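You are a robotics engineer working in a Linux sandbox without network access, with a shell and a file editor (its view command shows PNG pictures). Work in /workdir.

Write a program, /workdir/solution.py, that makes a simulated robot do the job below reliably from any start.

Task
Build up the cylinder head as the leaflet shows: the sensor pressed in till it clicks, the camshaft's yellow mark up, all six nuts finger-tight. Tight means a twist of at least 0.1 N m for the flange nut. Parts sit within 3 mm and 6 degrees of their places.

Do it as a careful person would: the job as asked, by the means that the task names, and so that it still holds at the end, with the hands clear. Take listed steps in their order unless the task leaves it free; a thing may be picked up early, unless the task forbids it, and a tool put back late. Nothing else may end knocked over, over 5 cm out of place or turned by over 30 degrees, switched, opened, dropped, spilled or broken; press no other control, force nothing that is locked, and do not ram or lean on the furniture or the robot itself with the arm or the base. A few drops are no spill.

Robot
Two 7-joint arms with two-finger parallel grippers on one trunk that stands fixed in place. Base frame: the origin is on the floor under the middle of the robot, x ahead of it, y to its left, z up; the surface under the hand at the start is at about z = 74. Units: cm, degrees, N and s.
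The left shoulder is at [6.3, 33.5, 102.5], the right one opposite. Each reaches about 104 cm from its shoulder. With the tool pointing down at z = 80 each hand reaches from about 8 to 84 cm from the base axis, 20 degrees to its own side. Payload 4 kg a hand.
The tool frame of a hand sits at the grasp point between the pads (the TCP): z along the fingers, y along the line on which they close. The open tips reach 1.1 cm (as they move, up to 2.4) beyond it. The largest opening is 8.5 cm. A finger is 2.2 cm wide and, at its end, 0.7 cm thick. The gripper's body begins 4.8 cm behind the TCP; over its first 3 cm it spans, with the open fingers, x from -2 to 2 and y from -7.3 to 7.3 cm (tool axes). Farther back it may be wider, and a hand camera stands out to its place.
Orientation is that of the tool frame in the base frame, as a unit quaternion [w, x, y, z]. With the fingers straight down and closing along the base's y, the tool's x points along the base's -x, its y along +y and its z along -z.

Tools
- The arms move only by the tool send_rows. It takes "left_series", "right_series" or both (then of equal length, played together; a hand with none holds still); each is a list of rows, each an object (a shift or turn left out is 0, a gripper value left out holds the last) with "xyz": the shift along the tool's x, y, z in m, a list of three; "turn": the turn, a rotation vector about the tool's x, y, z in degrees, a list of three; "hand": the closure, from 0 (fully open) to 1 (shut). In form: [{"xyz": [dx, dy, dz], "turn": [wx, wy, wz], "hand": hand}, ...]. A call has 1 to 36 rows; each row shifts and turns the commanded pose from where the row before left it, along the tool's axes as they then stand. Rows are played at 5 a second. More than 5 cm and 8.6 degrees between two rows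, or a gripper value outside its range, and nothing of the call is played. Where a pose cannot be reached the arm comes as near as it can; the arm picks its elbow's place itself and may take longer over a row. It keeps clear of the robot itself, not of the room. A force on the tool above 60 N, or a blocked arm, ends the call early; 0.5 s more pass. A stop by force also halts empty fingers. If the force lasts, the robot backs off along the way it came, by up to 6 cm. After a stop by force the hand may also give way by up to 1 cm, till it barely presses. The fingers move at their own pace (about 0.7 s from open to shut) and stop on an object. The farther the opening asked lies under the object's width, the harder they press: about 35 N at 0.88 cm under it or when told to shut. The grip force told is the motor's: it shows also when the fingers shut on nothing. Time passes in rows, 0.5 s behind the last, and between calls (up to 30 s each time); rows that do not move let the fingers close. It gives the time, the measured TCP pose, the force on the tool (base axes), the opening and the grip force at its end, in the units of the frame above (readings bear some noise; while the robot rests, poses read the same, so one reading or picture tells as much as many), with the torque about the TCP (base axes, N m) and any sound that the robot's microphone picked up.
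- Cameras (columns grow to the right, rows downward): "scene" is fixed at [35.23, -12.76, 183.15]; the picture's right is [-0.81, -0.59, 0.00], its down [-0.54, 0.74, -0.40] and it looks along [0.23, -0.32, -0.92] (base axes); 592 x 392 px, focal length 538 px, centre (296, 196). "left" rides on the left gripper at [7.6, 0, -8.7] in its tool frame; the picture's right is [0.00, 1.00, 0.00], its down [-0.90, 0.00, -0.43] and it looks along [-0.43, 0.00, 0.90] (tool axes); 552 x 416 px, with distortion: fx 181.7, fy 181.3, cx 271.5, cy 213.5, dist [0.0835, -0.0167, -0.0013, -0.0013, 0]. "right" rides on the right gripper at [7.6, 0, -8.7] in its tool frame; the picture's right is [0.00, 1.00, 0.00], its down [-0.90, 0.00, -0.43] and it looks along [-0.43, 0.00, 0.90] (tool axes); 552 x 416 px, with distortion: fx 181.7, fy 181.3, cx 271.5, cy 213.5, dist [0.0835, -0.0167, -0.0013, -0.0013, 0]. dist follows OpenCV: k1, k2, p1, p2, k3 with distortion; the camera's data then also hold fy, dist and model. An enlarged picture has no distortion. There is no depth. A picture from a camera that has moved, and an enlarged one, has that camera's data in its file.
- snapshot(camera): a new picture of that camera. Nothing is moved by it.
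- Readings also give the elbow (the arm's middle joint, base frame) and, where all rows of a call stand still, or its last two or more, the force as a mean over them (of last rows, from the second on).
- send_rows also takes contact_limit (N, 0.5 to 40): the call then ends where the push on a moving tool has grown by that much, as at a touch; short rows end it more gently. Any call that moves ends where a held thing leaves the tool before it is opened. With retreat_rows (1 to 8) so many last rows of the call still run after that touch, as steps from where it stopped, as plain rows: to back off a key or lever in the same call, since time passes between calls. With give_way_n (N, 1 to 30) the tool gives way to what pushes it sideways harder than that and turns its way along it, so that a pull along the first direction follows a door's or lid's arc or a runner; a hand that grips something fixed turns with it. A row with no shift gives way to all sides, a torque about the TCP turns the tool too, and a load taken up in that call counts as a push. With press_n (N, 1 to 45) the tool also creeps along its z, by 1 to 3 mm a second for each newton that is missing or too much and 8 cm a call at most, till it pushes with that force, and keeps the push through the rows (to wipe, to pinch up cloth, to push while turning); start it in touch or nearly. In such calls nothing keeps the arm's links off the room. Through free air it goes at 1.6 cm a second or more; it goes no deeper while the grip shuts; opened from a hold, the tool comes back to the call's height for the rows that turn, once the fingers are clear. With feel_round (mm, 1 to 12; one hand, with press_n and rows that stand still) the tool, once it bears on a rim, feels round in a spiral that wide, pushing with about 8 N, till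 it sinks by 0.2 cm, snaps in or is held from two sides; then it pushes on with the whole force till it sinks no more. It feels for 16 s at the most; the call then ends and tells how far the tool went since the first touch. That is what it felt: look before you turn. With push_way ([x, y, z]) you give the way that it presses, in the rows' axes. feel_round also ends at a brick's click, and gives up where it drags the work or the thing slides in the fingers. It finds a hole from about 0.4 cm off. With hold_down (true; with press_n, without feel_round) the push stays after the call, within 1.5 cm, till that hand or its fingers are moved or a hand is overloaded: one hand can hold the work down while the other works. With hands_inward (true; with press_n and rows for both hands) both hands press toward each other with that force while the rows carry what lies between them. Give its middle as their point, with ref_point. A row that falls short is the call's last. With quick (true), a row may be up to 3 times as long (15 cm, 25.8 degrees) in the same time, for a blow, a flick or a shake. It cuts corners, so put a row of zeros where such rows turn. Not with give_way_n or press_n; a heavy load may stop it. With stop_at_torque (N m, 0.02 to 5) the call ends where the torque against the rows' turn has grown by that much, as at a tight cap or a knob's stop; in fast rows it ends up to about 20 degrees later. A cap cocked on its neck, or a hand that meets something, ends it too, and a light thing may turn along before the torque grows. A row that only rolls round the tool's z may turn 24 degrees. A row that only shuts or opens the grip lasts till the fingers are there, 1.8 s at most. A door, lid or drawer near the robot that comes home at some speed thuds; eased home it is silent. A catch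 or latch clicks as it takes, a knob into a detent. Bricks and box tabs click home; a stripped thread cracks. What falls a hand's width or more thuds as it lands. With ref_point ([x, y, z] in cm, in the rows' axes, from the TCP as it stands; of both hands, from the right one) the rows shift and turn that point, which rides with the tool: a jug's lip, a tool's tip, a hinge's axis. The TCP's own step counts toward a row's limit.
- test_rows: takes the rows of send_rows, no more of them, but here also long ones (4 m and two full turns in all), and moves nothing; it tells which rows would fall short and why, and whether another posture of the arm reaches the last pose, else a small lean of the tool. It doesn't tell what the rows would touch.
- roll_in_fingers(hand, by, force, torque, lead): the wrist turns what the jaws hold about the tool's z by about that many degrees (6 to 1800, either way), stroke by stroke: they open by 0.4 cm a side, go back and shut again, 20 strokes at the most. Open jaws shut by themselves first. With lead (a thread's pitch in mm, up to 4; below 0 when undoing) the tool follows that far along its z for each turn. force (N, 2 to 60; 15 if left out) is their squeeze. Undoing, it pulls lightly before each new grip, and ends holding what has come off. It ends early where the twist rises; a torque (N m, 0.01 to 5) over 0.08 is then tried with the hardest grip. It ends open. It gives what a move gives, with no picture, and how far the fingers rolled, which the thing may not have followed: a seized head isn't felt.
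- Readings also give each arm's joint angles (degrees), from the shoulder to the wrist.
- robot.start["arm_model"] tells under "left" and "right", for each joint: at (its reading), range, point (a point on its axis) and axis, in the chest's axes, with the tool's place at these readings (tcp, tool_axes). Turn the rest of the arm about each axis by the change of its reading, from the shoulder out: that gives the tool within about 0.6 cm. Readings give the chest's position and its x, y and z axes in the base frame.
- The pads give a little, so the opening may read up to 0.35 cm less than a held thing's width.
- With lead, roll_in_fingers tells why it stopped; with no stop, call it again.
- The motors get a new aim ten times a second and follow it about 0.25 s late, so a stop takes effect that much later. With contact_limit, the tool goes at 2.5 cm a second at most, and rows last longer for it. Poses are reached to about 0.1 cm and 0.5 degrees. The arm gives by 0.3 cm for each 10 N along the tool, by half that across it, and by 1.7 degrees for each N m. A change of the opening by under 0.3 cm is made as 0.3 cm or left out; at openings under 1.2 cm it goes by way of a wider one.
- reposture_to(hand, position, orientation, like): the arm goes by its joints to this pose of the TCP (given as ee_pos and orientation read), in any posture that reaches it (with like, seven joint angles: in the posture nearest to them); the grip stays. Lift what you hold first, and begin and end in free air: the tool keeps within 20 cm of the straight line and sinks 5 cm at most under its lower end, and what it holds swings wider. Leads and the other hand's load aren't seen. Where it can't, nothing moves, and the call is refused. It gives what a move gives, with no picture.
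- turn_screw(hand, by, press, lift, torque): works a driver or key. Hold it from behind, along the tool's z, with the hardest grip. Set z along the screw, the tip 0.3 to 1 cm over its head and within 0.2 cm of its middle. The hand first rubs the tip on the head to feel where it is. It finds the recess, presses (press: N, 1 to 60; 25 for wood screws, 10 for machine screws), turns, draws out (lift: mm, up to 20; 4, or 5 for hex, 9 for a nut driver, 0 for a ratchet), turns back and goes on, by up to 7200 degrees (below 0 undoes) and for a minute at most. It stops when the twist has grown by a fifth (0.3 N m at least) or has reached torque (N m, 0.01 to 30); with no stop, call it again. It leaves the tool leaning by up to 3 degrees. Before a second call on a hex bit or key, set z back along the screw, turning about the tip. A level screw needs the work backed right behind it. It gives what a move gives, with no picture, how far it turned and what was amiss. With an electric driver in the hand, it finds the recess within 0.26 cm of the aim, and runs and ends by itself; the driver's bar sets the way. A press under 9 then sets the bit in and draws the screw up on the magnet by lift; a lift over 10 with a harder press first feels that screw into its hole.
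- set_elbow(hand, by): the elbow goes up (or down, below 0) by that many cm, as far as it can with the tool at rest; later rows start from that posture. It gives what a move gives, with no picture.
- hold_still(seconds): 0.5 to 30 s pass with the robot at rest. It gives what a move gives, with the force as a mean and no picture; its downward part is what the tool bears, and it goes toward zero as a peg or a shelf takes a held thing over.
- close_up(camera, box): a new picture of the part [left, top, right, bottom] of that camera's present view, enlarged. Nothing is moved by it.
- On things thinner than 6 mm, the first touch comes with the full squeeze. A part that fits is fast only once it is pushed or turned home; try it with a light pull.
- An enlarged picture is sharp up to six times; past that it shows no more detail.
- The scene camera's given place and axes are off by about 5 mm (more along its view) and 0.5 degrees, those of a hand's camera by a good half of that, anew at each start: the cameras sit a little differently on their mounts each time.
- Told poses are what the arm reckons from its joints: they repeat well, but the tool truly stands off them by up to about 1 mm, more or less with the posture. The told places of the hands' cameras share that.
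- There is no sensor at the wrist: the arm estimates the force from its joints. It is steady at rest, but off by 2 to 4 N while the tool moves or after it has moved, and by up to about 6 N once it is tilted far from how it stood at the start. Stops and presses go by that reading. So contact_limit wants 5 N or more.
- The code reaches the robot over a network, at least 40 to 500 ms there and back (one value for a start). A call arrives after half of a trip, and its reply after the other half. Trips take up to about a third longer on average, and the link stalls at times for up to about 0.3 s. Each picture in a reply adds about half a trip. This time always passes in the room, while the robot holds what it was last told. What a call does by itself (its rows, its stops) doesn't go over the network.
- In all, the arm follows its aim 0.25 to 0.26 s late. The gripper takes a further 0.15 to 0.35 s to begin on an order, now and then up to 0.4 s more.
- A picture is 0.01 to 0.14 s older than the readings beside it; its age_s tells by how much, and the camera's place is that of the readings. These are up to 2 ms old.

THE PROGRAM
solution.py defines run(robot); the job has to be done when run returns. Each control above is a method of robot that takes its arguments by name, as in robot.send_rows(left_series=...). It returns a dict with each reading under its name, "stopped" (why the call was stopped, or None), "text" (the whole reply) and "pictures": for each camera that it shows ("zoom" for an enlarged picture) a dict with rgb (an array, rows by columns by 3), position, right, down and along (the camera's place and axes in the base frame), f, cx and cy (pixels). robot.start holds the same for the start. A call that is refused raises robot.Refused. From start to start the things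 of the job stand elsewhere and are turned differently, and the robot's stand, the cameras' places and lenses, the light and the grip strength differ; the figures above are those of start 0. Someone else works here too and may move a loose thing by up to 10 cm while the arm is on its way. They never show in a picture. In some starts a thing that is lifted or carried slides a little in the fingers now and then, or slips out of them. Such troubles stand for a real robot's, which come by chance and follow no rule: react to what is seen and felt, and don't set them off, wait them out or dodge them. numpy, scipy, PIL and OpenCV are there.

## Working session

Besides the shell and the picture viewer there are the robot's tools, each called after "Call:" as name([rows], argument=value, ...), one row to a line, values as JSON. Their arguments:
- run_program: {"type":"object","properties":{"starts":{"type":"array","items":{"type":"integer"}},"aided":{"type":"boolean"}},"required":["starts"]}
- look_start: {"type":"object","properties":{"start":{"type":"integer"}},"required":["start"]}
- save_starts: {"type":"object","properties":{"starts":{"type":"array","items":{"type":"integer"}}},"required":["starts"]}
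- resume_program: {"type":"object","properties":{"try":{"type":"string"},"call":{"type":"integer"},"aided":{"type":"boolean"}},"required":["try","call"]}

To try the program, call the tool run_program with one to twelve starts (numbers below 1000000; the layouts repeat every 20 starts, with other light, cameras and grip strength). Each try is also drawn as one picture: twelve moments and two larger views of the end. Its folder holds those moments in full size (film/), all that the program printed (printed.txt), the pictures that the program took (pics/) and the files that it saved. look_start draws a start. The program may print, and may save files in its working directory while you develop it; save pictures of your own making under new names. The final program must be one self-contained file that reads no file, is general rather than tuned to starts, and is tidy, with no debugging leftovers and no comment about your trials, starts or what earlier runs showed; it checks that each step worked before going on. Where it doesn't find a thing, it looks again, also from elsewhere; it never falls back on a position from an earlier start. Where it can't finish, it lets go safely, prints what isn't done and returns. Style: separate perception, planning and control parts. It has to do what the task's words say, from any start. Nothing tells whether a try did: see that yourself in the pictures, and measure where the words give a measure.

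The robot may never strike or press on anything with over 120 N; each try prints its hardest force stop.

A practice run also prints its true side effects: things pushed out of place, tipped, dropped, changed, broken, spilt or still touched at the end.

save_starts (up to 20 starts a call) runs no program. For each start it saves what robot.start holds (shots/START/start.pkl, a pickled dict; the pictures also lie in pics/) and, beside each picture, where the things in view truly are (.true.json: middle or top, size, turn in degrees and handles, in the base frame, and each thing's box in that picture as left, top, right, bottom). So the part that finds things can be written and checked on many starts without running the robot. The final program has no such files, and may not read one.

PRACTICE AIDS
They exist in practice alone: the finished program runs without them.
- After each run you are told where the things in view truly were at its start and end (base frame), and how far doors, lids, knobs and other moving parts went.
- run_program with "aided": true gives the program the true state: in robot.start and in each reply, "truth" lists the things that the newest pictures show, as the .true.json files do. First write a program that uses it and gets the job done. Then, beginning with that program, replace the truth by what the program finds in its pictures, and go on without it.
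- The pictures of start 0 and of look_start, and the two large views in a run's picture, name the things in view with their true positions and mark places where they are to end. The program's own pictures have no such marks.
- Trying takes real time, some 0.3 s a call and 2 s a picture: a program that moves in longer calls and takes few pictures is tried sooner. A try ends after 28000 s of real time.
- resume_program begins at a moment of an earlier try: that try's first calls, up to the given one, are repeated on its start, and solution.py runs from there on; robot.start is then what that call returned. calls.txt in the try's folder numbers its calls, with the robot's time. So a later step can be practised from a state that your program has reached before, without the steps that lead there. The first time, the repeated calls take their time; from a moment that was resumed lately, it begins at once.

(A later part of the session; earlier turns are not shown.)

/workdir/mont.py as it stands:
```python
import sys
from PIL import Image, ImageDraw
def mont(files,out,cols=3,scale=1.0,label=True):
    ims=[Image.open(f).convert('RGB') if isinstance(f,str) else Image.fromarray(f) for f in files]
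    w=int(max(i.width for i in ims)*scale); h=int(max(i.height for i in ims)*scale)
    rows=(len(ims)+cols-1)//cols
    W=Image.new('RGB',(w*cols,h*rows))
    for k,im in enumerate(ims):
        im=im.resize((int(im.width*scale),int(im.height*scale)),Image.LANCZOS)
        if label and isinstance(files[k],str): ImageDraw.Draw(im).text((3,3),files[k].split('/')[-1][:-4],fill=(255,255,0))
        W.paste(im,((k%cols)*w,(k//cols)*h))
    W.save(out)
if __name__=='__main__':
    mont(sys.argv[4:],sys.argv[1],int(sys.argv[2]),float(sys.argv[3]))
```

```bash
cd /workdir; cat src/33_holds.py src/35_routes.py src/40_arm.py
```

```text
# ======================================================================================
# Planning: holds, and the transfers that bring a part to its seat
# ======================================================================================

PLAY = 0.7                  # how far the fingers open to let a part go
HOVER = 4.0                 # from how high the tool comes straight down
MOST_LEAN, MOST_TILT = 62, 35
MARGIN_COSTS = {0.1: 1.5, 0.3: 0.7, 0.7: 0.2, 1.2: 0.0}
REGRASP_COST = 2.0
DEPTHS = np.array([0.45, 0.6, 0.75, 0.9, 1.1, 1.35, 1.65, 2.0, 2.5])
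HAND = join(PALM, WRIST)
HAND_SKIN = HAND.skin(2.0)
GRIPPER_SKIN = join(HAND, fingers(0), fingers(4), fingers(FULL_OPENING)).skin(2.0)


@dataclass(eq=False)
class Seat:
    """A place for a part. It may be let go as much as `drop` above it."""
    kind: Kind
    pose: np.ndarray
    drop: float = 0.0
    entry: float = 0.0      # how far above the seat the part first meets what guides it


@dataclass
class Holds:
    """The ways to hold a kind of part: the tool's poses in its frame, the widths and the costs."""
    tools: np.ndarray
    widths: np.ndarray
    costs: np.ndarray


@dataclass
class Transfer:
    side: str
    thing: Thing
    seat: Seat
    pick: np.ndarray        # the tool's pose where it takes the part
    goal: np.ndarray        # the part's pose where it is let go
    width: float
    cost: float


@lru_cache
def finger_skin(opening, wider=PLAY):
    """Points that cover the fingers on their way between an opening and a wider one."""
    openings = np.minimum(np.linspace(opening, opening + wider, 2 + int(wider)), FULL_OPENING)
    bodies = [fingers(each) for each in openings]
    return np.vstack([join(*(body.only([0, 1, 6, 7]) for body in bodies)).skin(0.6),
                      join(bodies[0], bodies[-1]).skin(1.1)])


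def pinch_holds(kind, pinch, lean):
    """The holds on one pair of faces at one lean, as (cost, tool pose in the part's frame)."""
    frame = pinch.frame @ turn(Y, lean)
    grid = np.meshgrid(*(np.linspace(-half, half, 1 + int(half / 0.05)) for half in pinch.half))
    face = carry(turn(Y, -lean), np.c_[grid[0].ravel(), np.zeros(grid[0].size), grid[1].ravel()])[:, ::2]
    skin, middle = carry(inverse(frame), kind.skin), carry(inverse(frame), kind.middle)[::2]
    proud = skin[np.abs(skin[:, 1]) > pinch.width / 2 + 0.05]
    sparse, tip = skin[::1 + len(skin) // 80], fingertip(pinch.width)
    for slide in (0.0,) if pinch.whole else np.arange(-2.0, 2.1, 0.5):
        beside = np.abs(face[:, 0] - slide) < PAD_HALF_WIDTH - 0.05
        if beside.sum() < 3:
            continue
        deepest = proud[np.abs(proud[:, 0] - slide) < PAD_HALF_WIDTH + 0.1, 2].min(initial=np.inf) - 0.1
        for depth in face[:, 1].max() + DEPTHS[:6:2] if pinch.whole else face[beside, 1].min() + DEPTHS:
            touch = face[beside & (face[:, 1] < depth - 0.05)]
            inset = np.minimum(PAD_HALF_WIDTH - np.abs(touch[:, 0] - slide), depth - touch[:, 1]).max()
            spread, lever = np.sqrt(12 * touch.var(0).sum()), np.linalg.norm(touch.mean(0) - middle)
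            if depth > deepest or inset < 0.35 or spread < 0.6:
                continue
            cost = 0.5 / spread + 0.3 / inset + 0.04 * kind.radius * lever + 0.1 * abs(slide) + 0.1 * pinch.width
            for flip in (UPRIGHT, turn(Z, 180)):
                tool = shift(slide, 0, depth - tip) @ flip
                if not HAND.contains(carry(inverse(tool), sparse), 0.6).any():
                    yield cost, frame @ tool


@lru_cache
def holds_on(kind):
    leans = range(0, 360 if kind.turns % 2 else 181, 15)
    found = [(tool, round(pinch.width, 1), cost) for pinch in kind.pinches for lean in leans
             for cost, tool in pinch_holds(kind, pinch, lean)]
    return Holds(*map(np.array, zip(*found)))


def way_in(tools):
    """The direction from which the fingers slide over a part: from above, as far as the pads allow."""
    across = tools[..., :3, 1]
    return unit(Z - across * across[..., 2:])


def raised(poses, offsets):
    poses = poses.copy()
    poses[..., :3, 3] += offsets
    return poses


def cramping(relief, tools, skin, drop):
    """For each tool pose the cost of the fingers' tight room, and how far it must be raised."""
    costs, rises = np.full(len(tools), np.inf), np.zeros(len(tools))
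    tilted = np.abs(tools[:, 2, 1]) > 0.05
    backed = raised(tools, 2 * way_in(tools))
    lowest = skin[skin[:, 2] > skin[:, 2].max() - 0.05][::3]
    alive = np.flatnonzero(relief.clearance(tools, lowest) > 0.15 - drop)
    for margin, cost in MARGIN_COSTS.items():
        gaps = relief.widened(margin).clearance(tools[alive], skin)
        aside = tilted[alive]
        gaps[aside] = np.minimum(gaps[aside], relief.widened(margin).clearance(backed[alive[aside]], skin))
        rise = np.maximum(0.15 - gaps, 0)
        alive, rise = alive[rise <= drop], rise[rise <= drop]
        better = cost + rise < costs[alive]
        costs[alive[better]], rises[alive[better]] = (cost + rise)[better], rise[better]
    return costs, rises


class Planner:
    """Chooses how to take a part and where to put it, for the scene as it is now."""

    def __init__(self, scene, reaches, failures):
        self.scene, self.reaches, self.failures = scene, reaches, failures
        self.relief = scene.relief()
        self.accesses = {}

    def rate(self, tools, widths, place):
        """For each arm the costs of tool poses at a place, and the poses, raised as far as they must be."""
        lean = np.degrees(np.arccos(np.clip(-tools[..., 2, 2], -1, 1)))
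        tilt = np.degrees(np.arcsin(np.minimum(np.abs(tools[..., 2, 1]), 1)))
        costs = 0.6 * (lean / 45) ** 2 + 0.3 * (tilt / 15) ** 2
        fine = (lean < MOST_LEAN) & (tilt < MOST_TILT)
        strains = np.full((len(self.reaches), *fine.shape), np.inf)
        for strain, reach in zip(strains, self.reaches.values()):
            strain[fine] = np.maximum(reach.strain(tools[fine]), reach.strain(raised(tools[fine], HOVER * Z)))
        fine = np.isfinite(strains).any(0)
        drop = getattr(place, "drop", 0.0)
        fine[fine] = self.relief.widened(0.8).clearance(tools[fine], HAND_SKIN) > 0.5 - drop
        near, rises = self.scene.relief_around(place.kind, place.pose), np.zeros(fine.shape)
        for width in np.unique(widths):
            some = fine & (widths == width)
            cramp, rises[some] = cramping(near, tools[some], finger_skin(width), drop)
            costs[some] += cramp
        for failed in self.failures:
            costs += ((np.linalg.norm(tools[..., :3, 3] - failed[:3, 3], axis=-1) < 0.6)
                      & (np.einsum("...ij,ij->...", tools[..., :3, :3], failed[:3, :3]) > 2.85))
        return dict(zip(self.reaches, np.where(fine, costs, np.inf) + strains)), raised(tools, rises[..., None] * Z)

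    def ways_at(self, place, holds):
        """For each arm and each hold on a part in a place: the least cost, with the tool's pose."""
        likes = np.array([place.pose @ turn(Z, angle) for angle in np.arange(0, 360, 360 / place.kind.turns)])
        costs, tools = self.rate(likes[:, None] @ holds.tools, holds.widths, place)
        best = {side: (cost.argmin(0), np.arange(len(holds.costs))) for side, cost in costs.items()}
        return {side: (costs[side][index], tools[index]) for side, index in best.items()}

    def access(self, place):
        if place not in self.accesses:
            self.accesses[place] = self.ways_at(place, holds_on(place.kind))
        return self.accesses[place]

    def transfer(self, thing, seat, usual):
        """The cheapest way to bring the thing into the seat with one hold; `usual` is the arm at hand."""
        holds, options = holds_on(thing.kind), []
        for side in self.reaches:
            (taking, picks), (putting, places) = self.access(thing)[side], self.access(seat)[side]
            total = holds.costs + taking + putting + 0.4 * (side != usual)
            best = total.argmin()
            goal = places[best] @ inverse(picks[best]) @ thing.pose
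            options.append(Transfer(side, thing, seat, picks[best], goal, holds.widths[best], total[best]))
        return min(options, key=lambda option: option.cost)

    def free_spots(self, kind, count=6):
        """Flat and roomy places, near the head and the robot, where a part may be set down."""
        heights = self.relief.heights
        points = self.relief.points(np.indices(heights.shape)[::-1].reshape(2, -1).T).reshape(*heights.shape, 3)
        points[..., 2] = heights
        flat = cv2.morphologyEx(heights, cv2.MORPH_GRADIENT, disc(1)) < 0.05
        flat &= (heights < self.scene.level + 1) & (self.scene.inland(points) > 1)
        room = cv2.distanceTransform(np.uint8(flat), cv2.DIST_L2, 5) * self.relief.cell - kind.radius
        far = np.min([np.linalg.norm((points - reach.shoulder)[..., :2], axis=-1) for reach in self.reaches.values()], 0)
        merit = (np.minimum(room, 4) - 0.2 * np.maximum(far - 62, 0)
                 - 0.05 * np.linalg.norm(points - self.scene.head.middle, axis=-1))
        merit[room < 0.6] = -np.inf
        for _ in range(count):
            best = np.unravel_index(merit.argmax(), merit.shape)
            if np.isfinite(merit[best]):
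                yield points[best]
                merit[np.linalg.norm(points - points[best], axis=-1) < 10] = -np.inf

    def stops(self, kind, rests):
        """Places where a part may be set down, to be taken anew."""
        if kind is CAMSHAFT:
            return [Seat(kind, rest.pose @ shift(z=REST_AXIS) @ turn(Z, yaw) @ turn(X, roll))
                    for rest in self.scene.fixtures if rest.kind is REST for yaw in (0, 180) for roll in range(0, 360, 30)]
        return [Seat(kind, kind.laid(rest, yaw, spot)) for spot in self.free_spots(kind)
                for rest, like in rests for yaw in range(0, 360 // like, 30)]

    def onward_costs(self, seats, stops):
        """For each stop, the cost of all the transfers that lead from there to a seat."""
        costs = np.array([[self.access(place)[side][0] for side in self.reaches] for place in (*seats, *stops)])
        onward = np.r_[np.zeros(len(seats)), np.full(len(stops), np.inf)]
        for _ in range(3):
            putting = holds_on(seats[0].kind).costs + (costs + onward[:, None, None]).min(0)
            onward[len(seats):] = REGRASP_COST + (costs[len(seats):] + putting).min((1, 2))
        return onward[len(seats):]

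    def next_transfer(self, things, seats, usual):
        """The transfer that best begins to bring one of the things into one of the seats, or None."""
        kind = seats[0].kind
        best = min((self.transfer(thing, seat, usual) for thing in things for seat in seats), key=lambda way: way.cost)
        for rests, good_enough in ((kind.rests[:1], 5.5), (kind.rests, 9.0)):
            if best.cost < good_enough:
                break
            stops = self.stops(kind, rests)
            for stop, onward in zip(stops, self.onward_costs(seats, stops)):
                for thing in things:
                    way = self.transfer(thing, stop, usual)
                    way.cost += onward
                    best = min(best, way, key=lambda way: way.cost)
        return best if np.isfinite(best.cost) else None

    def resting_place(self, side, load, width, seats):
        """The first of the seats, or else the best stop, for a part that is held as it is: (seat, goal)."""
        held = Holds(inverse(load.pose)[None], np.array([round(width, 1)]), np.zeros(1))
        for places in (seats, *(self.stops(load.kind, rests) for rests in (load.kind.rests[:1], load.kind.rests))):
            ways = [(*self.ways_at(place, held)[side], place) for place in places]
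            for cost, tool, place in sorted(ways, key=lambda way: way[0][0])[:1]:
                if np.isfinite(cost[0]):
                    return place, tool[0] @ load.pose
        return None

    def upright_tool(self, thing, depth, width, yaws):
        """The arm and the tool's pose that best bring the fingertips, straight from above, so far up the thing."""
        point, options = carry(thing.pose, depth * Z), []
        for side, reach in self.reaches.items():
            tools = np.array([reach.leaned_in(pointing_down(point + (fingertip(width) + HOVER) * Z, yaw)) for yaw in yaws])
            tools[:, :3, 3] = point - fingertip(width) * tools[:, :3, 2]
            costs = self.rate(tools, width, thing)[0][side] + angle_between(tools[:, :3, 2], -Z)
            options.append((costs.min(), side, tools[costs.argmin()]))
        cost, side, tool = min(options, key=lambda option: option[0])
        return (side, tool) if np.isfinite(cost) else None

    def widest_opening(self, transfer):
        """How far the fingers may stand open as they come down on the part."""
        near = self.scene.relief_around(transfer.thing.kind, transfer.thing.pose)
        for play in (2.0, 1.3):
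            skin = finger_skin(transfer.width, play)
            if cramping(near, transfer.pick[None], skin, 0)[0][0] <= MARGIN_COSTS[0.3]:
                return min(transfer.width + play, FULL_OPENING)
        return transfer.width + PLAY


# ======================================================================================
# Planning: the ways between poses, and where to look from
# ======================================================================================

def arched(heights):
    """The lowest arch over the heights: it rises and falls but once, without dents."""
    index = np.arange(len(heights))
    first, last, here = index[:, None, None], index[:, None], index
    share = (here - first) / np.maximum(last - first, 1)
    chords = heights[first] * (1 - share) + heights[last] * share
    return np.where((first <= here) & (here <= last), chords, 0).max((0, 1))


def route(reach, relief, skin, start, goal, twist):
    """Three legs from start to goal: straight up, across above the tops, and straight down."""
    line = reach.swing(start, goal, twist)
    rises = np.zeros(len(line))
    for _ in range(4):
        poses = np.array([reach.leaned_in(pose) for pose in raised(line, rises[:, None] * Z)])
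        lack = 2.0 - relief.widened(1.6).clearance(poses, skin)
        if lack.max() < 0.3:
            break
        rises = arched(rises + np.maximum(lack, 0))
    return [start, poses[0]], poses, [poses[-1], goal]


def paced(poses, stride=4.7, sweep=8.2):
    """Poses along the same way, a row apart, with a gentle start and end."""
    steps = np.array([step_between(a, b) for a, b in zip(poses, poses[1:])])
    lengths = np.maximum(np.linalg.norm(steps[:, :3], axis=1) / stride,
                         np.linalg.norm(steps[:, 3:], axis=1) / sweep) + 1e-9
    marks = np.r_[0, np.cumsum(lengths)]
    speeds = np.ones(int(np.ceil(marks[-1] + 1)) if marks[-1] > 0.5 else 1)
    speeds[[0, -1]] = 0.5
    result = []
    for mark in np.cumsum(speeds) / speeds.sum() * marks[-1]:
        index = min(np.searchsorted(marks, mark, "right") - 1, len(steps) - 1)
        result.append(poses[index] @ nudge(steps[index] * (mark - marks[index]) / lengths[index]))
    return result


def lookout(reach, scene, thing, near, shunned=()):
    """The tool's pose, not far from `near`, from which the camera best sees the thing; or None."""
    target, nearest = thing.middle, 17 + 1.1 * thing.kind.radius
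    slopes = [(0, 0), *((slant, yaw) for slant in (18, 34, 50) for yaw in range(0, 360, 30))]
    sights = np.array([turn(Z, yaw) @ turn(Y, 180 - slant) for slant, yaw in slopes])
    points = thing.skin[np.linspace(0, len(thing.kind.skin) - 1, 30, dtype=int)]
    screen, costs, poses = scene.screen(but=thing), [], []
    for sight, (slant, _) in zip(sights, slopes):
        enter, leave = screen.crossings(points, unit(target - nearest * sight[:3, 2] - points), 0.1)
        hidden = np.mean(np.any((leave > enter) & (enter > 0), 1))
        again = sum(angle_between(sight[:3, 2], target - eye) < 25 for eye in shunned)
        for further in (0, 8, 20):
            for roll in range(0, 360, 30):
                poses.append(moved(sight, target) @ turn(Z, roll) @ shift(z=-nearest - further)
                             @ turn(Y, 15) @ shift(*-CAMERA_MOUNT[:3, 3]))
                costs.append(5 * hidden + ((slant - 18) / 40) ** 2 + further / 12 + 2 * again)
    poses = np.array(poses)
    costs += reach.strain(poses) + np.linalg.norm(poses[:, :3, 3] - near[:3, 3], axis=1) / 40
    costs += (3 - np.einsum("nij,ij->n", poses[:, :3, :3], near[:3, :3])) / 5
    order = np.argsort(costs)[:min(200, np.isfinite(costs).sum())]
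    clear = scene.relief().widened(1.6).clearance(poses[order], GRIPPER_SKIN) > 1.5
    return poses[order[clear][0]] if clear.any() else None


# ======================================================================================
# Control: the arms
# ======================================================================================

TOUCH = 6.0                 # the force that counts as a touch


class Trouble(Exception):
    """A step did not go as planned."""


def closure(opening):
    return float(np.clip(1 - opening / FULL_OPENING, 0, 1))


class Arm:
    """One arm with its gripper and its camera."""

    MOST_ROWS = 36

    def __init__(self, robot, side):
        self.robot, self.side = robot, side
        self.reach = Reach(robot.start, side)
        self.note(robot.start)
        self.lens = robot.start["pictures"][side]
        self.told_mount = self.mount = inverse(self.pose) @ camera_pose(self.lens)
        self.load = None        # the part that it holds, posed in the tool's frame

    def note(self, reply):
        """Takes over the readings of a reply."""
        self.reply = reply
        w, x, y, z = self.read("orientation")
        self.pose = pose_of(Rotation.from_quat([x, y, z, w]).as_matrix(), self.read("ee_pos"))
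        self.opening = float(np.clip(self.read("width"), 0, FULL_OPENING))
        self.twist = self.reach.sign * self.read("joint angles")[6]

    def read(self, name):
        return self.reply[f"{self.side}_{name}"]

    def send(self, rows, **options):
        """Plays rows. It tells why they were cut short, or None."""
        self.note(self.robot.send_rows(**{f"{self.side}_series": rows}, **options))
        return self.reply["stopped"]

    def follow(self, poses, opening=None, **options):
        """Takes the tool through the poses, one row for each. It tells why it stopped, or None."""
        steps = [step_between(a, b) for a, b in zip([self.pose, *poses], poses)]
        rows = [{"xyz": (step[:3] / 100).tolist(), "turn": step[3:].tolist()} for step in steps] + [{}]
        if opening is not None:
            rows[0]["hand"] = closure(opening)
        for first in range(0, len(rows), self.MOST_ROWS):
            stop = self.send(rows[first:first + self.MOST_ROWS], **options)
            if stop:
                return stop
        return None

    def move(self, *poses):
        return self.follow(paced([self.pose, *poses]))

    def feel(self, *poses, stride=0.5):
        """Moves slowly through the poses until the tool touches something. It tells whether it did."""
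        return bool(self.follow(paced([self.pose, *poses], stride, 2.0), contact_limit=TOUCH))

    def grip(self, opening):
        self.send([{"hand": closure(opening)}])

    def close_up(self, target, scale):
        """A picture of the target with about so many pixels for each cm, as far as the camera can."""
        lens, size = self.lens, np.array(self.lens["rgb"].shape[1::-1])
        local = carry(inverse(self.pose @ self.mount), target)
        local[2] = max(local[2], 0.5 * np.linalg.norm(local))
        matrix = np.array([[lens["f"], 0, lens["cx"]], [0, lens["fy"], lens["cy"]], [0, 0, 1]])
        pixel = cv2.projectPoints(local[None], np.zeros(3), np.zeros(3), matrix, np.array(lens["dist"]))[0].ravel()
        half = size / 2 / np.clip(scale * local[2] / lens["f"], 1.15, 6)
        pixel = np.clip(pixel, half, size - half)
        box = [int(value) for value in (*(pixel - half), *(pixel + half))]
        picture = self.robot.close_up(camera=self.side, box=box)["pictures"]["zoom"]
        self.pose = camera_pose(picture) @ inverse(self.told_mount)
        return picture

    def view(self, target, scale):
        picture = self.close_up(target, scale)
        return View(picture, self.pose @ self.mount, join(fingers(self.opening), PALM).at(self.pose))

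    def calibrate(self):
        """Finds out how the camera sits on the tool, from the open fingers."""
        if self.mount is self.told_mount:
            mount = true_mount(self.close_up(carry(self.pose, -0.5 * Z), 33), self.told_mount)
            self.mount = self.mount if mount is None else mount
```

```bash
cd /workdir; cat src/50_job.py hook.py dv.py; tail -30 runs/016_start0/log.txt | cut -c1-400
```

```text
# ======================================================================================
# Control: looking round, and handling the parts
# ======================================================================================

class Fitter:
    """The two arms at the bench. One of them works while the other is parked."""

    def __init__(self, robot):
        self.robot = robot
        self.arms = {side: Arm(robot, side) for side in ("left", "right")}
        self.arm, self.scene, self.failures = self.arms["right"], None, []

    def planner(self):
        return Planner(self.scene, {side: arm.reach for side, arm in self.arms.items()}, self.failures)

    def travel(self, goal, opening=None):
        """Takes the working arm over all that is known to the goal."""
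        arm = self.arm
        if self.scene is None:
            legs = [[arm.reach.leaned_in(pose) for pose in arm.reach.swing(arm.pose, goal, arm.twist)]]
        else:
            skin = np.vstack([GRIPPER_SKIN, *([arm.load.skin[::3]] if arm.load else [])])
            legs = route(arm.reach, self.scene.relief(), skin, arm.pose, goal, arm.twist)
        pace = (3.0, 5.0) if arm.load and arm.load.kind is CAMSHAFT else ()
        stop = arm.follow([pose for leg in legs for pose in paced(leg, *pace)], opening)
        distance, angle = gap_between(arm.pose, goal)
        if stop or distance > 1 or angle > 4:
            raise Trouble(stop or "the arm did not get where it was sent")

    def park(self):
        if gap_between(self.arm.pose, self.arm.reach.parking())[0] > 2:
            self.travel(self.arm.reach.parking(), FULL_OPENING)

    def use(self, side):
        if side != self.arm.side:
            self.park()
            self.arm = self.arms[side]
        return self.arm

    # --- Looking

    def overlook(self, target, height):
        """Brings a camera high over the target."""
        side = min(self.arms, key=lambda side: self.arms[side].reach.viewpoint(target, height)[1] + (side != self.arm.side))
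        self.travel(self.use(side).reach.viewpoint(target, height)[0], FULL_OPENING)
        self.arm.calibrate()

    def first_views(self):
        """Views in which to look for the head."""
        for pictures in (self.robot.snapshot(camera="scene")["pictures"], self.robot.start["pictures"]):
            yield View(pictures["scene"], camera_pose(pictures["scene"]))
        for bearing in (0, -40, 40, -70, 70):
            target = carry(turn(Z, bearing), (62, 0, BENCH_HEIGHT))
            self.overlook(target, 48)
            yield self.arm.view(target, 4)

    def survey(self):
        """Finds the head and all that lies round it."""
        for self.arm in self.arms.values():
            self.arm.calibrate()
            self.park()
        for first in self.first_views():
            rough = find_head(first)
            if rough:
                break
        else:
            raise Trouble("the cylinder head is nowhere to be seen")
        self.scene = scene_from(first, rough)
        self.overlook(carry(rough.pose, 2 * Y), 38)
        view = self.arm.view(carry(rough.pose, 8 * Z), 15)
        for leeway in (0.7, 0.2):
            self.scene.head = Thing(HEAD, levelled(head_near(view, self.scene, carry(rough.pose, 8 * Z), leeway).pose))
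        first.pose = self.scene.head.pose @ inverse(rough.pose) @ first.pose
        self.scene = scene_from(first, self.scene.head)
        wide = [self.sweep(x, 2) for x in (0, -34, 36)]
        for view in wide:
            self.scene.note_clutter(view)
        self.scene.lay_ground()

    def sweep(self, x, y, height=38):
        """Looks over the bench round that place of the head's frame, first widely and then closely."""
        scene, target = self.scene, carry(self.scene.head.pose, (x, y, 0))
        self.overlook(target, height)
        wide = self.arm.view(target, 7)
        scene.note_bench(wide)
        scene.observe(wide, WOODEN_KINDS, scene.fixtures)
        scene.lay_ground()
        scene.observe(wide, (CAMSHAFT,), scene.loose)
        spots = np.array([patch.mean(0) for patch in scene.unexplained(wide, 0.5) if np.ptp(patch, axis=0).max() < 14])
        spots = [spot for spot in spots if np.linalg.norm(spot - target) < 30]
        while spots:
            group = [spot for spot in spots if np.linalg.norm(spot - spots[0]) < 13]
            view = self.arm.view((np.min(group, 0) + np.max(group, 0)) / 2, 15)
            scene.observe(view, SMALL_KINDS, scene.loose)
            spots = [spot for spot in spots[1:] if not view.holds(view.project(spot), 3.5 * view.scale(spot))]
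        return wide

    def look_at(self, thing, near, shunned=()):
        pose = lookout(self.arm.reach, self.scene, thing, near, shunned)
        if pose is None:
            raise Trouble(f"there is no view of the {thing.kind.name}")
        self.travel(pose, FULL_OPENING)
        return self.arm.view(thing.middle, min(28, 160 / thing.kind.radius))

    def look_again(self, thing, near):
        """Brings what is known of a loose part and its neighbours up to date."""
        scene, view = self.scene, self.look_at(thing, near)
        scene.observe(view, SMALL_KINDS if thing.kind in SMALL_KINDS else (thing.kind,), scene.loose, thing)

    def search(self, kind):
        """Looks over the bench, from ever new places, until a loose part of that kind turns up."""
        for x, y in ((0, -9), (0, 14), (-30, -6), (-30, 16), (32, -6), (32, 16), (-52, 4), (54, 4), (-17, 0), (17, 0)):
            self.sweep(x, y, 32)
            if any(thing.kind is kind for thing in self.scene.loose):
                return
        raise Trouble(f"no further {kind.name} is to be seen")

    # --- Taking and putting

    def choose(self, seats):
        """The next transfer, planned on a fresh look at its part."""
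        kind, seen = seats[0].kind, []
        for _ in range(8):
            things = [thing for thing in self.scene.loose if thing.kind is kind]
            transfer = things and self.planner().next_transfer(
                [thing for thing in things if thing in seen] or things, seats, self.arm.side)
            if transfer and transfer.thing in seen:
                return transfer
            if transfer:
                self.use(transfer.side)
                place = transfer.thing.middle
                self.look_again(transfer.thing, transfer.pick)
                seen = [thing for thing in self.scene.loose if np.linalg.norm(thing.middle - place) < 3]
            elif seen:
                seen = []
            elif things:
                raise Trouble(f"there is no way to take the {kind.name}")
            else:
                self.search(kind)
        raise Trouble(f"no {kind.name} stays to be taken")

    def take(self, transfer):
        arm, thing, pick = self.use(transfer.side), transfer.thing, transfer.pick
        backed = moved(pick, 2 * way_in(pick))
        self.failures.append(pick)
        self.travel(moved(backed, Z), self.planner().widest_opening(transfer))
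        arm.feel(backed, moved(pick, 0.6 * way_in(pick)))
        arm.feel(pick)
        if gap_between(arm.pose, pick)[0] > 0.3:
            raise Trouble(f"the fingers met something on their way to the {thing.kind.name}")
        arm.grip(0)
        if not -0.4 < arm.opening - transfer.width < 0.25:
            raise Trouble(f"the fingers did not close on the {thing.kind.name}")
        slide = step_between(arm.pose, pick) * [1, 0, 1, 0, 1, 0]
        arm.load = Thing(thing.kind, nudge(slide) @ inverse(pick) @ thing.pose)
        self.scene.loose.remove(thing)
        self.failures.pop()
        if arm.move(moved(arm.pose, HOVER * Z)):
            raise Trouble(f"the {thing.kind.name} was lost")

    def look_at_load(self):
        arm = self.arm
        view = arm.view(carry(arm.pose, arm.load.middle), min(45, 170 / arm.load.kind.radius))
        arm.load = held_pose(view, arm.pose, arm.load, 0.12)
        return view

    def put(self, seat, goal):
        arm, scene = self.arm, self.scene
        self.look_at_load()
        above = seat.entry + 1.2 - (goal[2, 3] - seat.pose[2, 3])
        self.travel(moved(goal, above * Z) @ inverse(arm.load.pose))
        view = self.look_at_load()
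        if seat.entry:
            head = head_near(view, scene, goal[:3, 3], 0.1, arm.load.body.at(arm.pose)).pose
            goal = head @ inverse(scene.head.pose) @ goal
        tool = goal @ inverse(arm.load.pose)
        arm.feel(moved(tool, (above - 0.8) * Z))
        arm.feel(moved(tool, -0.2 * Z * (goal[2, 3] - seat.pose[2, 3] < 0.1)), stride=0.3)
        short = (arm.pose @ arm.load.pose)[2, 3] - goal[2, 3]
        placed = Thing(seat.kind, moved(goal, (seat.pose[2, 3] - goal[2, 3]) * Z))
        return placed, short

    def let_go(self):
        arm = self.arm
        arm.grip(arm.opening + PLAY)
        arm.load = None
        backed = moved(arm.pose, 2 * way_in(arm.pose))
        arm.move(backed, moved(backed, 2 * Z))

    def check(self, thing):
        view = self.look_at(thing, self.arm.pose)
        return seated_pose(view, self.scene, thing)

    def fit(self, seats):
        seats = list(seats)
        while seats:
            transfer = self.choose(seats)
            self.take(transfer)
            placed, short = self.put(transfer.seat, transfer.goal)
            self.let_go()
            if transfer.seat in seats:
                seats.remove(transfer.seat)
                self.scene.fitted.append(placed)
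                self.check(placed)
            else:
                self.scene.loose.append(placed)

    def press(self, thing, force):
        top = thing.kind.body.points[:, 2].max()
        side, tool = self.planner().upright_tool(thing, top, 0.0, range(0, 360, 15))
        arm = self.use(side)
        self.travel(moved(tool, 2 * Z), 0)
        arm.feel(tool, stride=0.3)
        arm.send([{}] * 8, press_n=force)
        heard = arm.reply.get("heard")
        arm.move(moved(arm.pose, HOVER * Z))
        return heard

    def tighten(self, nut):
        yaws = heading(nut.pose[:3, 0]) + np.arange(0, 360, 60)
        side, tool = self.planner().upright_tool(nut, 0.35, 1.3, yaws)
        arm = self.use(side)
        self.travel(moved(tool, 2 * Z), 2.6)
        arm.feel(moved(tool, 0.6 * Z))
        arm.feel(tool)
        for _ in range(5):
            arm.note(self.robot.roll_in_fingers(hand=side, by=1800, lead=1.25, torque=0.2))
            if arm.reply["stopped"]:
                break
        arm.move(moved(arm.pose, HOVER * Z))
        nut.pose = moved(nut.pose, -0.7 * Z)


def scene_from(view, head):
    scene = Scene(head)
    scene.note_bench(view)
    leaflet = find_leaflet(view, head)
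    scene.fixtures += [leaflet] if leaflet else []
    scene.lay_ground()
    return scene


def levelled(pose):
    return moved(turn(Z, heading(pose[:3, 0])), (*pose[:2, 3], BENCH_HEIGHT))


def seats_in(head):
    """The seats in the order of the leaflet's steps."""
    def seat(kind, place, drop, entry):
        return Seat(kind, head @ shift(*place), drop, entry)

    return ([seat(ADJUSTER, (x, BORE_Y, 5.0), 1.2, 2.2) for x in VALVE_X],
            [seat(FOLLOWER, (x, 0, 8.2), 0, 0.5) for x in VALVE_X],
            [seat(SENSOR, (*BOSS, BOSS_TOP), 0.7, 1.65)],
            [seat(CAMSHAFT, (0, 0, CAM_AXIS), 0, 4.5)],
            [seat(CAP, (x, 0, CAM_AXIS), 1.5, 2.95) for x in TOWER_X],
            [seat(NUT, (x, y, 13.8), 0, 0.45) for x in TOWER_X for y in both(STUD_Y)])


def run(robot):
    fitter = Fitter(robot)
    fitter.survey()
    for seats in seats_in(fitter.scene.head.pose):
        fitter.fit(seats)
        if seats[0].kind is SENSOR:
            fitter.press(fitter.scene.fitted[-1], 30)
    for nut in [thing for thing in fitter.scene.fitted if thing.kind is NUT]:
        fitter.tighten(nut)
    fitter.park()
"""dev: logging hooks round lib (log.txt, views.pkl in the run folder)"""
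import os
os.environ['OMP_NUM_THREADS']=os.environ['OPENBLAS_NUM_THREADS']='1'
import sys,time,pickle,traceback,inspect
import numpy as np, lib
from lib import *
cv2.setNumThreads(1)
np.set_printoptions(suppress=True,linewidth=200)
S=dict(n=0,t=0,f=None,truth=None)
LOG=open('log.txt','w',buffering=1); VW=open('views.pkl','wb')
def say(*a): print(f"[{S['n']:4d} {S['t']:6.1f}]",*a,file=LOG)
def H(p):
    sc=S['f'] and S['f'].scene
    return (carry(inverse(sc.head.pose),p) if sc else np.asarray(p)).round(2).tolist()
def R(x): return np.round(x,2).tolist()
def lean(T): return round(float(angle_between(T[:3,2],-Z)))
def nm(k): return k.name.split()[-1]
def TH(t): return f"{nm(t.kind)}{H(t.middle)} up{np.round(t.pose[2,:3],2).tolist()} s{t.support:.2f}"
class Proxy:
    def __init__(s,r): s.r=r; s.start=r.start; s.Refused=r.Refused
    def __getattr__(s,name):
        def call(**kw):
            r=getattr(s.r,name)(**kw); S['n']+=1; S['t']=r.get('t',S['t']); S['truth']=r.get('truth')
            ex={k:v for k,v in r.items() if not k.startswith(('left_','right_','chest','left joints','right joints','stopped')) and k not in('text','t','pictures','truth')}
            if name not in('close_up','snapshot'):
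                h=kw.get('hand') or ('left' if 'left_series' in kw else 'right'); opt={k:v for k,v in kw.items() if 'series' not in k}
                if opt or ex or r.get('stopped') or VERB: say('   .',name[:9],h[0],len(kw.get(h+'_series',[])),opt or '',H(r[h+'_ee_pos']),'F',r[h+'_ft_force'],'w',r[h+'_width'],(r.get('stopped') or '')[:60],ex or '')
            return r
        return call
VERB=False
def wrap(obj,name,after=None,before=None):
    if not hasattr(obj,name): return
    f=getattr(obj,name)
    def g(*a,**k):
        if before: before(*a,**k)
        try: r=f(*a,**k)
        except Trouble as e:
            if not getattr(e,'said',0): say('TROUBLE',name,e); e.said=1
            raise
        if after: after(r,*a,**k)
        return r
    setattr(obj,name,g)
def things(L): return [(t.kind.name,t.pose.copy(),t.support) for t in L]
def keep(v,a,*_,**__):
    sc=S['f'].scene; fr=[x.function for x in inspect.stack()[2:9] if x.function!='g']
    pickle.dump(dict(n=S['n'],tag=fr,side=a.side,pose=a.pose,mount=a.mount,w=a.opening,f=v.focal,c=v.centre+.5,load=a.load and things([a.load])[0],truth=S['truth'],
        scene=sc and dict(head=sc.head.pose,fixtures=things(sc.fixtures),loose=things(sc.loose),fitted=things(sc.fitted),bench=sc.bench,clutter=[c.corners for c in sc.clutter])),VW); VW.flush()
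wrap(Arm,'view',keep)
wrap(Fitter,'__init__',lambda r,f,*a:S.update(f=f))
def surveyed(r,f):
    from collections import Counter
    say('SURVEY',R(f.scene.head.pose[:3,3]),round(heading(f.scene.head.pose[:3,0]),2),dict(Counter(nm(t.kind) for t in f.scene.things())),'clutter',[H(c.points.mean(0)) for c in f.scene.clutter],'cal',[a.mount is not a.told_mount for a in f.arms.values()],'cpu',round(time.process_time()))
    sc=f.scene; pickle.dump(dict(head=sc.head.pose,fixtures=things(sc.fixtures),loose=things(sc.loose),fitted=[],bench=sc.bench,clutter=[c.corners for c in sc.clutter]),open('scene.pkl','wb'))
wrap(Fitter,'survey',surveyed)
wrap(Fitter,'take',lambda r,f,t:say('  held w',R(f.arm.opening),'F',f.arm.read('ft_force'),'M',f.arm.read('ft_torque')),
     lambda f,t:say('TAKE',t.side[0],TH(t.thing),'cost',R(t.cost),'w',t.width,'lean',lean(t.pick),lean(t.goal@inverse(t.thing.pose)@t.pick),'hold',R((inverse(t.pick)@t.thing.pose)[:3,3]),'->',H(t.goal[:3,3])))
wrap(lib,'held_pose',lambda r,v,tool,load,*a:say('  inhand s',R(r.support),R((lambda c:np.r_[r.middle-load.middle,step_between(np.eye(4),c)[3:]])(r.pose@inverse(load.pose)))))
wrap(lib,'head_near',lambda r,v,sc,p,*a:say('  head s',R(r.support),r.samples,R(step_between(moved(sc.head.pose,p-sc.head.pose[:3,3]),r.pose@inverse(sc.head.pose)@moved(sc.head.pose,p-sc.head.pose[:3,3])))))
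wrap(lib,'seated_pose',lambda r,v,sc,t,*a:say('  seated s',R(r.support),R(np.r_[sc.head.pose[:3,:3].T@(r.middle-t.middle),step_between(t.pose,r.pose)[3:]])))
wrap(Fitter,'put',lambda r,f,*a:say('  put',R(r[1]) if isinstance(r,tuple) else ''))
wrap(Fitter,'look_again',lambda r,f,t,*a:say('  looked',TH(t),'=>',[TH(x) for x in f.scene.loose if np.linalg.norm(x.middle-t.middle)<3]))
for n in('travel','choose','search','press','tighten','check','look_at'): wrap(Fitter,n)
def main(robot,fn=None):
    t=time.time()
    try: (fn or lib.run)(Proxy(robot))
    except Exception as e: say(traceback.format_exc()); print('EXC',repr(e))
    say('END real',round(time.time()-t),'cpu',round(time.process_time()))
"""dev helpers on top of lib"""
import json,glob,pickle,time,sys
from lib import *
from PIL import Image
from mont import mont
def pic(f):
    c=json.load(open(f[:-4]+'.json')); c['rgb']=np.array(Image.open(f).convert('RGB')); return c
def told(c):
    U,_,V=np.linalg.svd(np.array([c['right'],c['down'],c['along']]).T); return pose_of(U@V,c['position'])
def vw(run,n,e=np.zeros(6),screen=None):
    c=pic(glob.glob(f'/workdir/runs/{run}*/pics/{n:03d}_*.png')[0]); return View(c,told(c)@nudge(e),screen)
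eR=np.array([-0.015,-0.072,-0.407,-0.026,0.172,0.167])
H3=moved(turn(Z,-89.95),[65.99,1.565,74.0])
def over(v,bodies,s=1,screens=(),gamma=.7,r=.7):
    im=cv2.resize((255*(v.rgb/255.)**gamma).astype(np.uint8),None,fx=s,fy=s,interpolation=cv2.INTER_CUBIC)
    for b in bodies:
        sh=visible_outline(v,b,(v.screen,*screens))
        if not sh.any(): continue
        _,px,n=outline_in(v,b.outline[sh]); d=v.edge_distance(*px.T,n)
        for u,k in zip(px,d): cv2.circle(im,tuple((((u+.5)*s-.5)*16).astype(int)),int(16*r),(0,255,0) if k<=1.5 else (255,0,255),-1,cv2.LINE_AA,4)
    return im
def crop(im,c,r): 
    c=np.int32(c); return np.pad(im,((r,r),(r,r),(0,0)))[c[1]:c[1]+2*r,c[0]:c[0]+2*r]
LOGS={3:'014_start3',**{s:f'015_start{s}' for s in (20,36,26,32,37,38,27)}}
def logof(s): return pickle.load(open(f'/workdir/runs/{LOGS[s]}/log.pkl','rb'))
def lv(e,mount=None,screen=True):
    m=e['mount'] if mount is None else mount
    return View(dict(rgb=e['rgb'],f=e['f'],cx=e['c'][0],cy=e['c'][1]),e['pose']@m,join(fingers(e['w']),PALM).at(e['pose']) if screen else None)

def pe(e): return dict(rgb=e['rgb'],f=e['f'],cx=e['c'][0],cy=e['c'][1])
KINDS={k.name:k for k in (*SMALL_KINDS,CAMSHAFT,HEAD,LEAFLET,*WOODEN_KINDS)}
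def rundir(r): return sorted(glob.glob(f'/workdir/runs/{r}'))[0]
def views(r):
    f=open(rundir(r)+'/views.pkl','rb'); out=[]
    try:
        while 1: e=pickle.load(f); e['dir']=rundir(r); out.append(e)
    except EOFError: return out
def V(e):
    e=dict(e); e['rgb']=np.array(Image.open(glob.glob(f"{e['dir']}/pics/{e['n']:03d}_*.png")[0]).convert('RGB')); return lv(e)
def thing(t): return Thing(KINDS[t[0]],t[1],t[2])
def scene_of(d):
    sc=Scene(Thing(HEAD,d['head'])); sc.fixtures+=[thing(t) for t in d['fixtures'][1:]]; sc.loose=[thing(t) for t in d['loose']]; sc.fitted=[thing(t) for t in d['fitted']]
    sc.bench=d['bench']; sc.clutter=[prism('dark',c[0,:4,:2],74,98) for c in d['clutter']]; sc.lay_ground(); return sc
[ 170  322.6]    . send_rows r 7 {'contact_limit': 6.0} [-7.57, 14.83, 3.05] F [0.9, -0.5, -0.1] w 3.89  
[ 171  324.2]    . send_rows r 4 {'contact_limit': 6.0} [-7.61, 14.99, 2.46] F [-0.5, -0.8, -1.5] w 3.89  
[ 173  327.0]   held w 1.87 F [0.5, -1.6, -1.8] M [0.41, -0.17, -0.02]
[ 174  327.0]   inhand s 0.7 [-0.02, 0.0, -0.02, -0.06, 1.1, 0.02]
[ 175  332.1]    . send_rows r 21  [7.92, 6.22, 20.31] F [0.7, 1.2, -0.3] w 1.87  {'right hand out of reach, approached as far as the arm can': 'row 17 (row 17: joint 6 at its end (1 is at the shoulder); short by 0.5 cm and 3.0 degrees)'}
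[ 175  332.1] TROUBLE travel the arm did not get where it was sent
[ 175  332.1] Traceback (most recent call last):
  File "/workdir/hook.py", line 65, in main
    try: (fn or lib.run)(Proxy(robot))
         ~~~~~~~~~~~~~~~^^^^^^^^^^^^^^
  File "/workdir/lib.py", line 2003, in run
    fitter.fit(seats)
    ~~~~~~~~~~^^^^^^^
  File "/workdir/lib.py", line 1938, in fit
    placed, short = self.put(transfer.seat, transfer.goal)
                    ~~~~~~~~^^^^^^^^^^^^^^^^^^^^^^^^^^^^^^
  File "/workdir/hook.py", line 36, in g
    try: r=f(*a,**k)
           ~^^^^^^^^
  File "/workdir/lib.py", line 1910, in put
    self.travel(moved(goal, above * Z) @ inverse(arm.load.pose))
    ~~~~~~~~~~~^^^^^^^^^^^^^^^^^^^^^^^^^^^^^^^^^^^^^^^^^^^^^^^^^
  File "/workdir/hook.py", line 36, in g
    try: r=f(*a,**k)
           ~^^^^^^^^
  File "/workdir/lib.py", line 1767, in travel
    raise Trouble(stop or "the arm did not get where it was sent")
lib.Trouble: the arm did not get where it was sent

[ 175  332.1] END real 280 cpu 23
```

```bash
cd /workdir; cat runs/016_start0/log.txt | head -150 | cut -c1-260 | grep -v "contact_limit" | tail -50; grep -n "row 1[0-9]\|joint" runs/016_start0/calls.txt | tail -5 | cut -c1-600; tail -3 runs/016_start0/calls.txt | cut -c1-800; ls runs/016_start0 runs/016_start10
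```

```text
[ 127  237.3]   held w 5.89 F [0.9, 1.3, -1.2] M [-0.13, 0.18, 0.0]
[ 128  237.3]   inhand s 0.8 [0.0, -0.02, -0.26, 0.16, 0.53, -0.27]
[ 130  241.6]   inhand s 0.7 [-0.02, 0.01, 0.03, -0.15, 0.08, -0.25]
[ 130  241.6]   head s 0.74 495 [-0.0, 0.0, 0.07, 0.0, -0.0, -0.04]
[ 132  245.8]   put 0.03
[ 136  252.1]   seated s 0.79 [0.01, 0.03, 0.06, -0.59, 0.03, -0.29]
[ 138  256.7]   looked follower[-44.6, 3.49, 0.69] up[0.0, -0.0, 1.0] s0.82 => ['follower[-44.61, 3.53, 0.68] up[-0.0, 0.0, 1.0] s0.88']
[ 138  256.7] TAKE r follower[-44.61, 3.53, 0.68] up[-0.0, 0.0, 1.0] s0.88 cost 4.0 w 1.4 lean 30 30 hold [-1.7, -0.0, 4.34] -> [7.0, -0.0, 8.2]
[ 143  268.8]   held w 1.4 F [0.5, -1.0, -1.1] M [0.29, 0.17, 0.19]
[ 144  268.8]   inhand s 0.95 [-0.1, 0.05, 0.05, -0.25, 1.07, -0.76]
[ 146  273.7]   inhand s 0.86 [-0.04, -0.01, 0.04, 0.18, -0.33, 0.14]
[ 146  273.7]   head s 0.7 308 [0.01, -0.06, 0.03, -0.0, 0.0, 0.03]
[ 148  278.0]   put 0.02
[ 152  283.5]   seated s 0.87 [-0.01, 0.06, 0.06, -0.98, -1.28, 0.5]
[ 154  289.0]   looked sensor[-12.04, -10.78, 0.94] up[-1.0, -0.0, -0.0] s0.59 => ['sensor[-12.05, -10.79, 0.92] up[-1.0, 0.0, 0.0] s0.77']
[ 154  289.0] TAKE r sensor[-12.05, -10.79, 0.92] up[-1.0, 0.0, 0.0] s0.77 cost 6.79 w 1.9 lean 0 0 hold [2.75, 0.0, 1.69] -> [-10.17, 14.14, 0.94]
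[ 159  301.4]   held w 1.87 F [1.4, 0.8, 0.2] M [-0.04, 0.34, -0.04]
[ 160  301.4]   inhand s 0.81 [-0.03, -0.02, -0.01, 0.01, -0.33, -1.32]
[ 162  305.5]   inhand s 0.83 [-0.02, -0.0, 0.04, 0.11, -0.38, -0.09]
[ 164  309.4]   put -0.0
[ 168  316.2]   looked sensor[-9.2, 14.4, 0.94] up[-1.0, -0.0, 0.0] s1.00 => ['sensor[-9.3, 14.44, 0.98] up[-1.0, -0.0, -0.0] s0.65']
[ 168  316.2] TAKE r sensor[-9.3, 14.44, 0.98] up[-1.0, -0.0, -0.0] s0.65 cost 3.1 w 1.9 lean 60 30 hold [0.13, 0.0, 3.12] -> [8.8, 4.6, 8.45]
[ 173  327.0]   held w 1.87 F [0.5, -1.6, -1.8] M [0.41, -0.17, -0.02]
[ 174  327.0]   inhand s 0.7 [-0.02, 0.0, -0.02, -0.06, 1.1, 0.02]
[ 175  332.1]    . send_rows r 21  [7.92, 6.22, 20.31] F [0.7, 1.2, -0.3] w 1.87  {'right hand out of reach, approached as far as the arm can': 'row 17 (row 17: joint 6 at its end (1 is at the shoulder); short by 0.5 cm and 3.0 degrees)'}
[ 175  332.1] TROUBLE travel the arm did not get where it was sent
[ 175  332.1] Traceback (most recent call last):
  File "/workdir/hook.py", line 65, in main
    try: (fn or lib.run)(Proxy(robot))
         ~~~~~~~~~~~~~~~^^^^^^^^^^^^^^
  File "/workdir/lib.py", line 2003, in run
    fitter.fit(seats)
    ~~~~~~~~~~^^^^^^^
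  File "/workdir/lib.py", line 1938, in fit
    placed, short = self.put(transfer.seat, transfer.goal)
                    ~~~~~~~~^^^^^^^^^^^^^^^^^^^^^^^^^^^^^^
  File "/workdir/hook.py", line 36, in g
    try: r=f(*a,**k)
           ~^^^^^^^^
  File "/workdir/lib.py", line 1910, in put
    self.travel(moved(goal, above * Z) @ inverse(arm.load.pose))
    ~~~~~~~~~~~^^^^^^^^^^^^^^^^^^^^^^^^^^^^^^^^^^^^^^^^^^^^^^^^^
  File "/workdir/hook.py", line 36, in g
    try: r=f(*a,**k)
           ~^^^^^^^^
  File "/workdir/lib.py", line 1767, in travel
    raise Trouble(stop or "the arm did not get where it was sent")
lib.Trouble: the arm did not get where it was sent

[ 175  332.1] END real 280 cpu 23
173 327.0 s send_rows
174 327.3 s close_up
175 332.1 s send_rows
runs/016_start0:
calls.txt
film
film.png
log.txt
pics
printed.txt
scene.pkl
solution.py
views.pkl

runs/016_start10:
calls.txt
film
film.png
log.txt
pics
printed.txt
scene.pkl
solution.py
views.pkl
```

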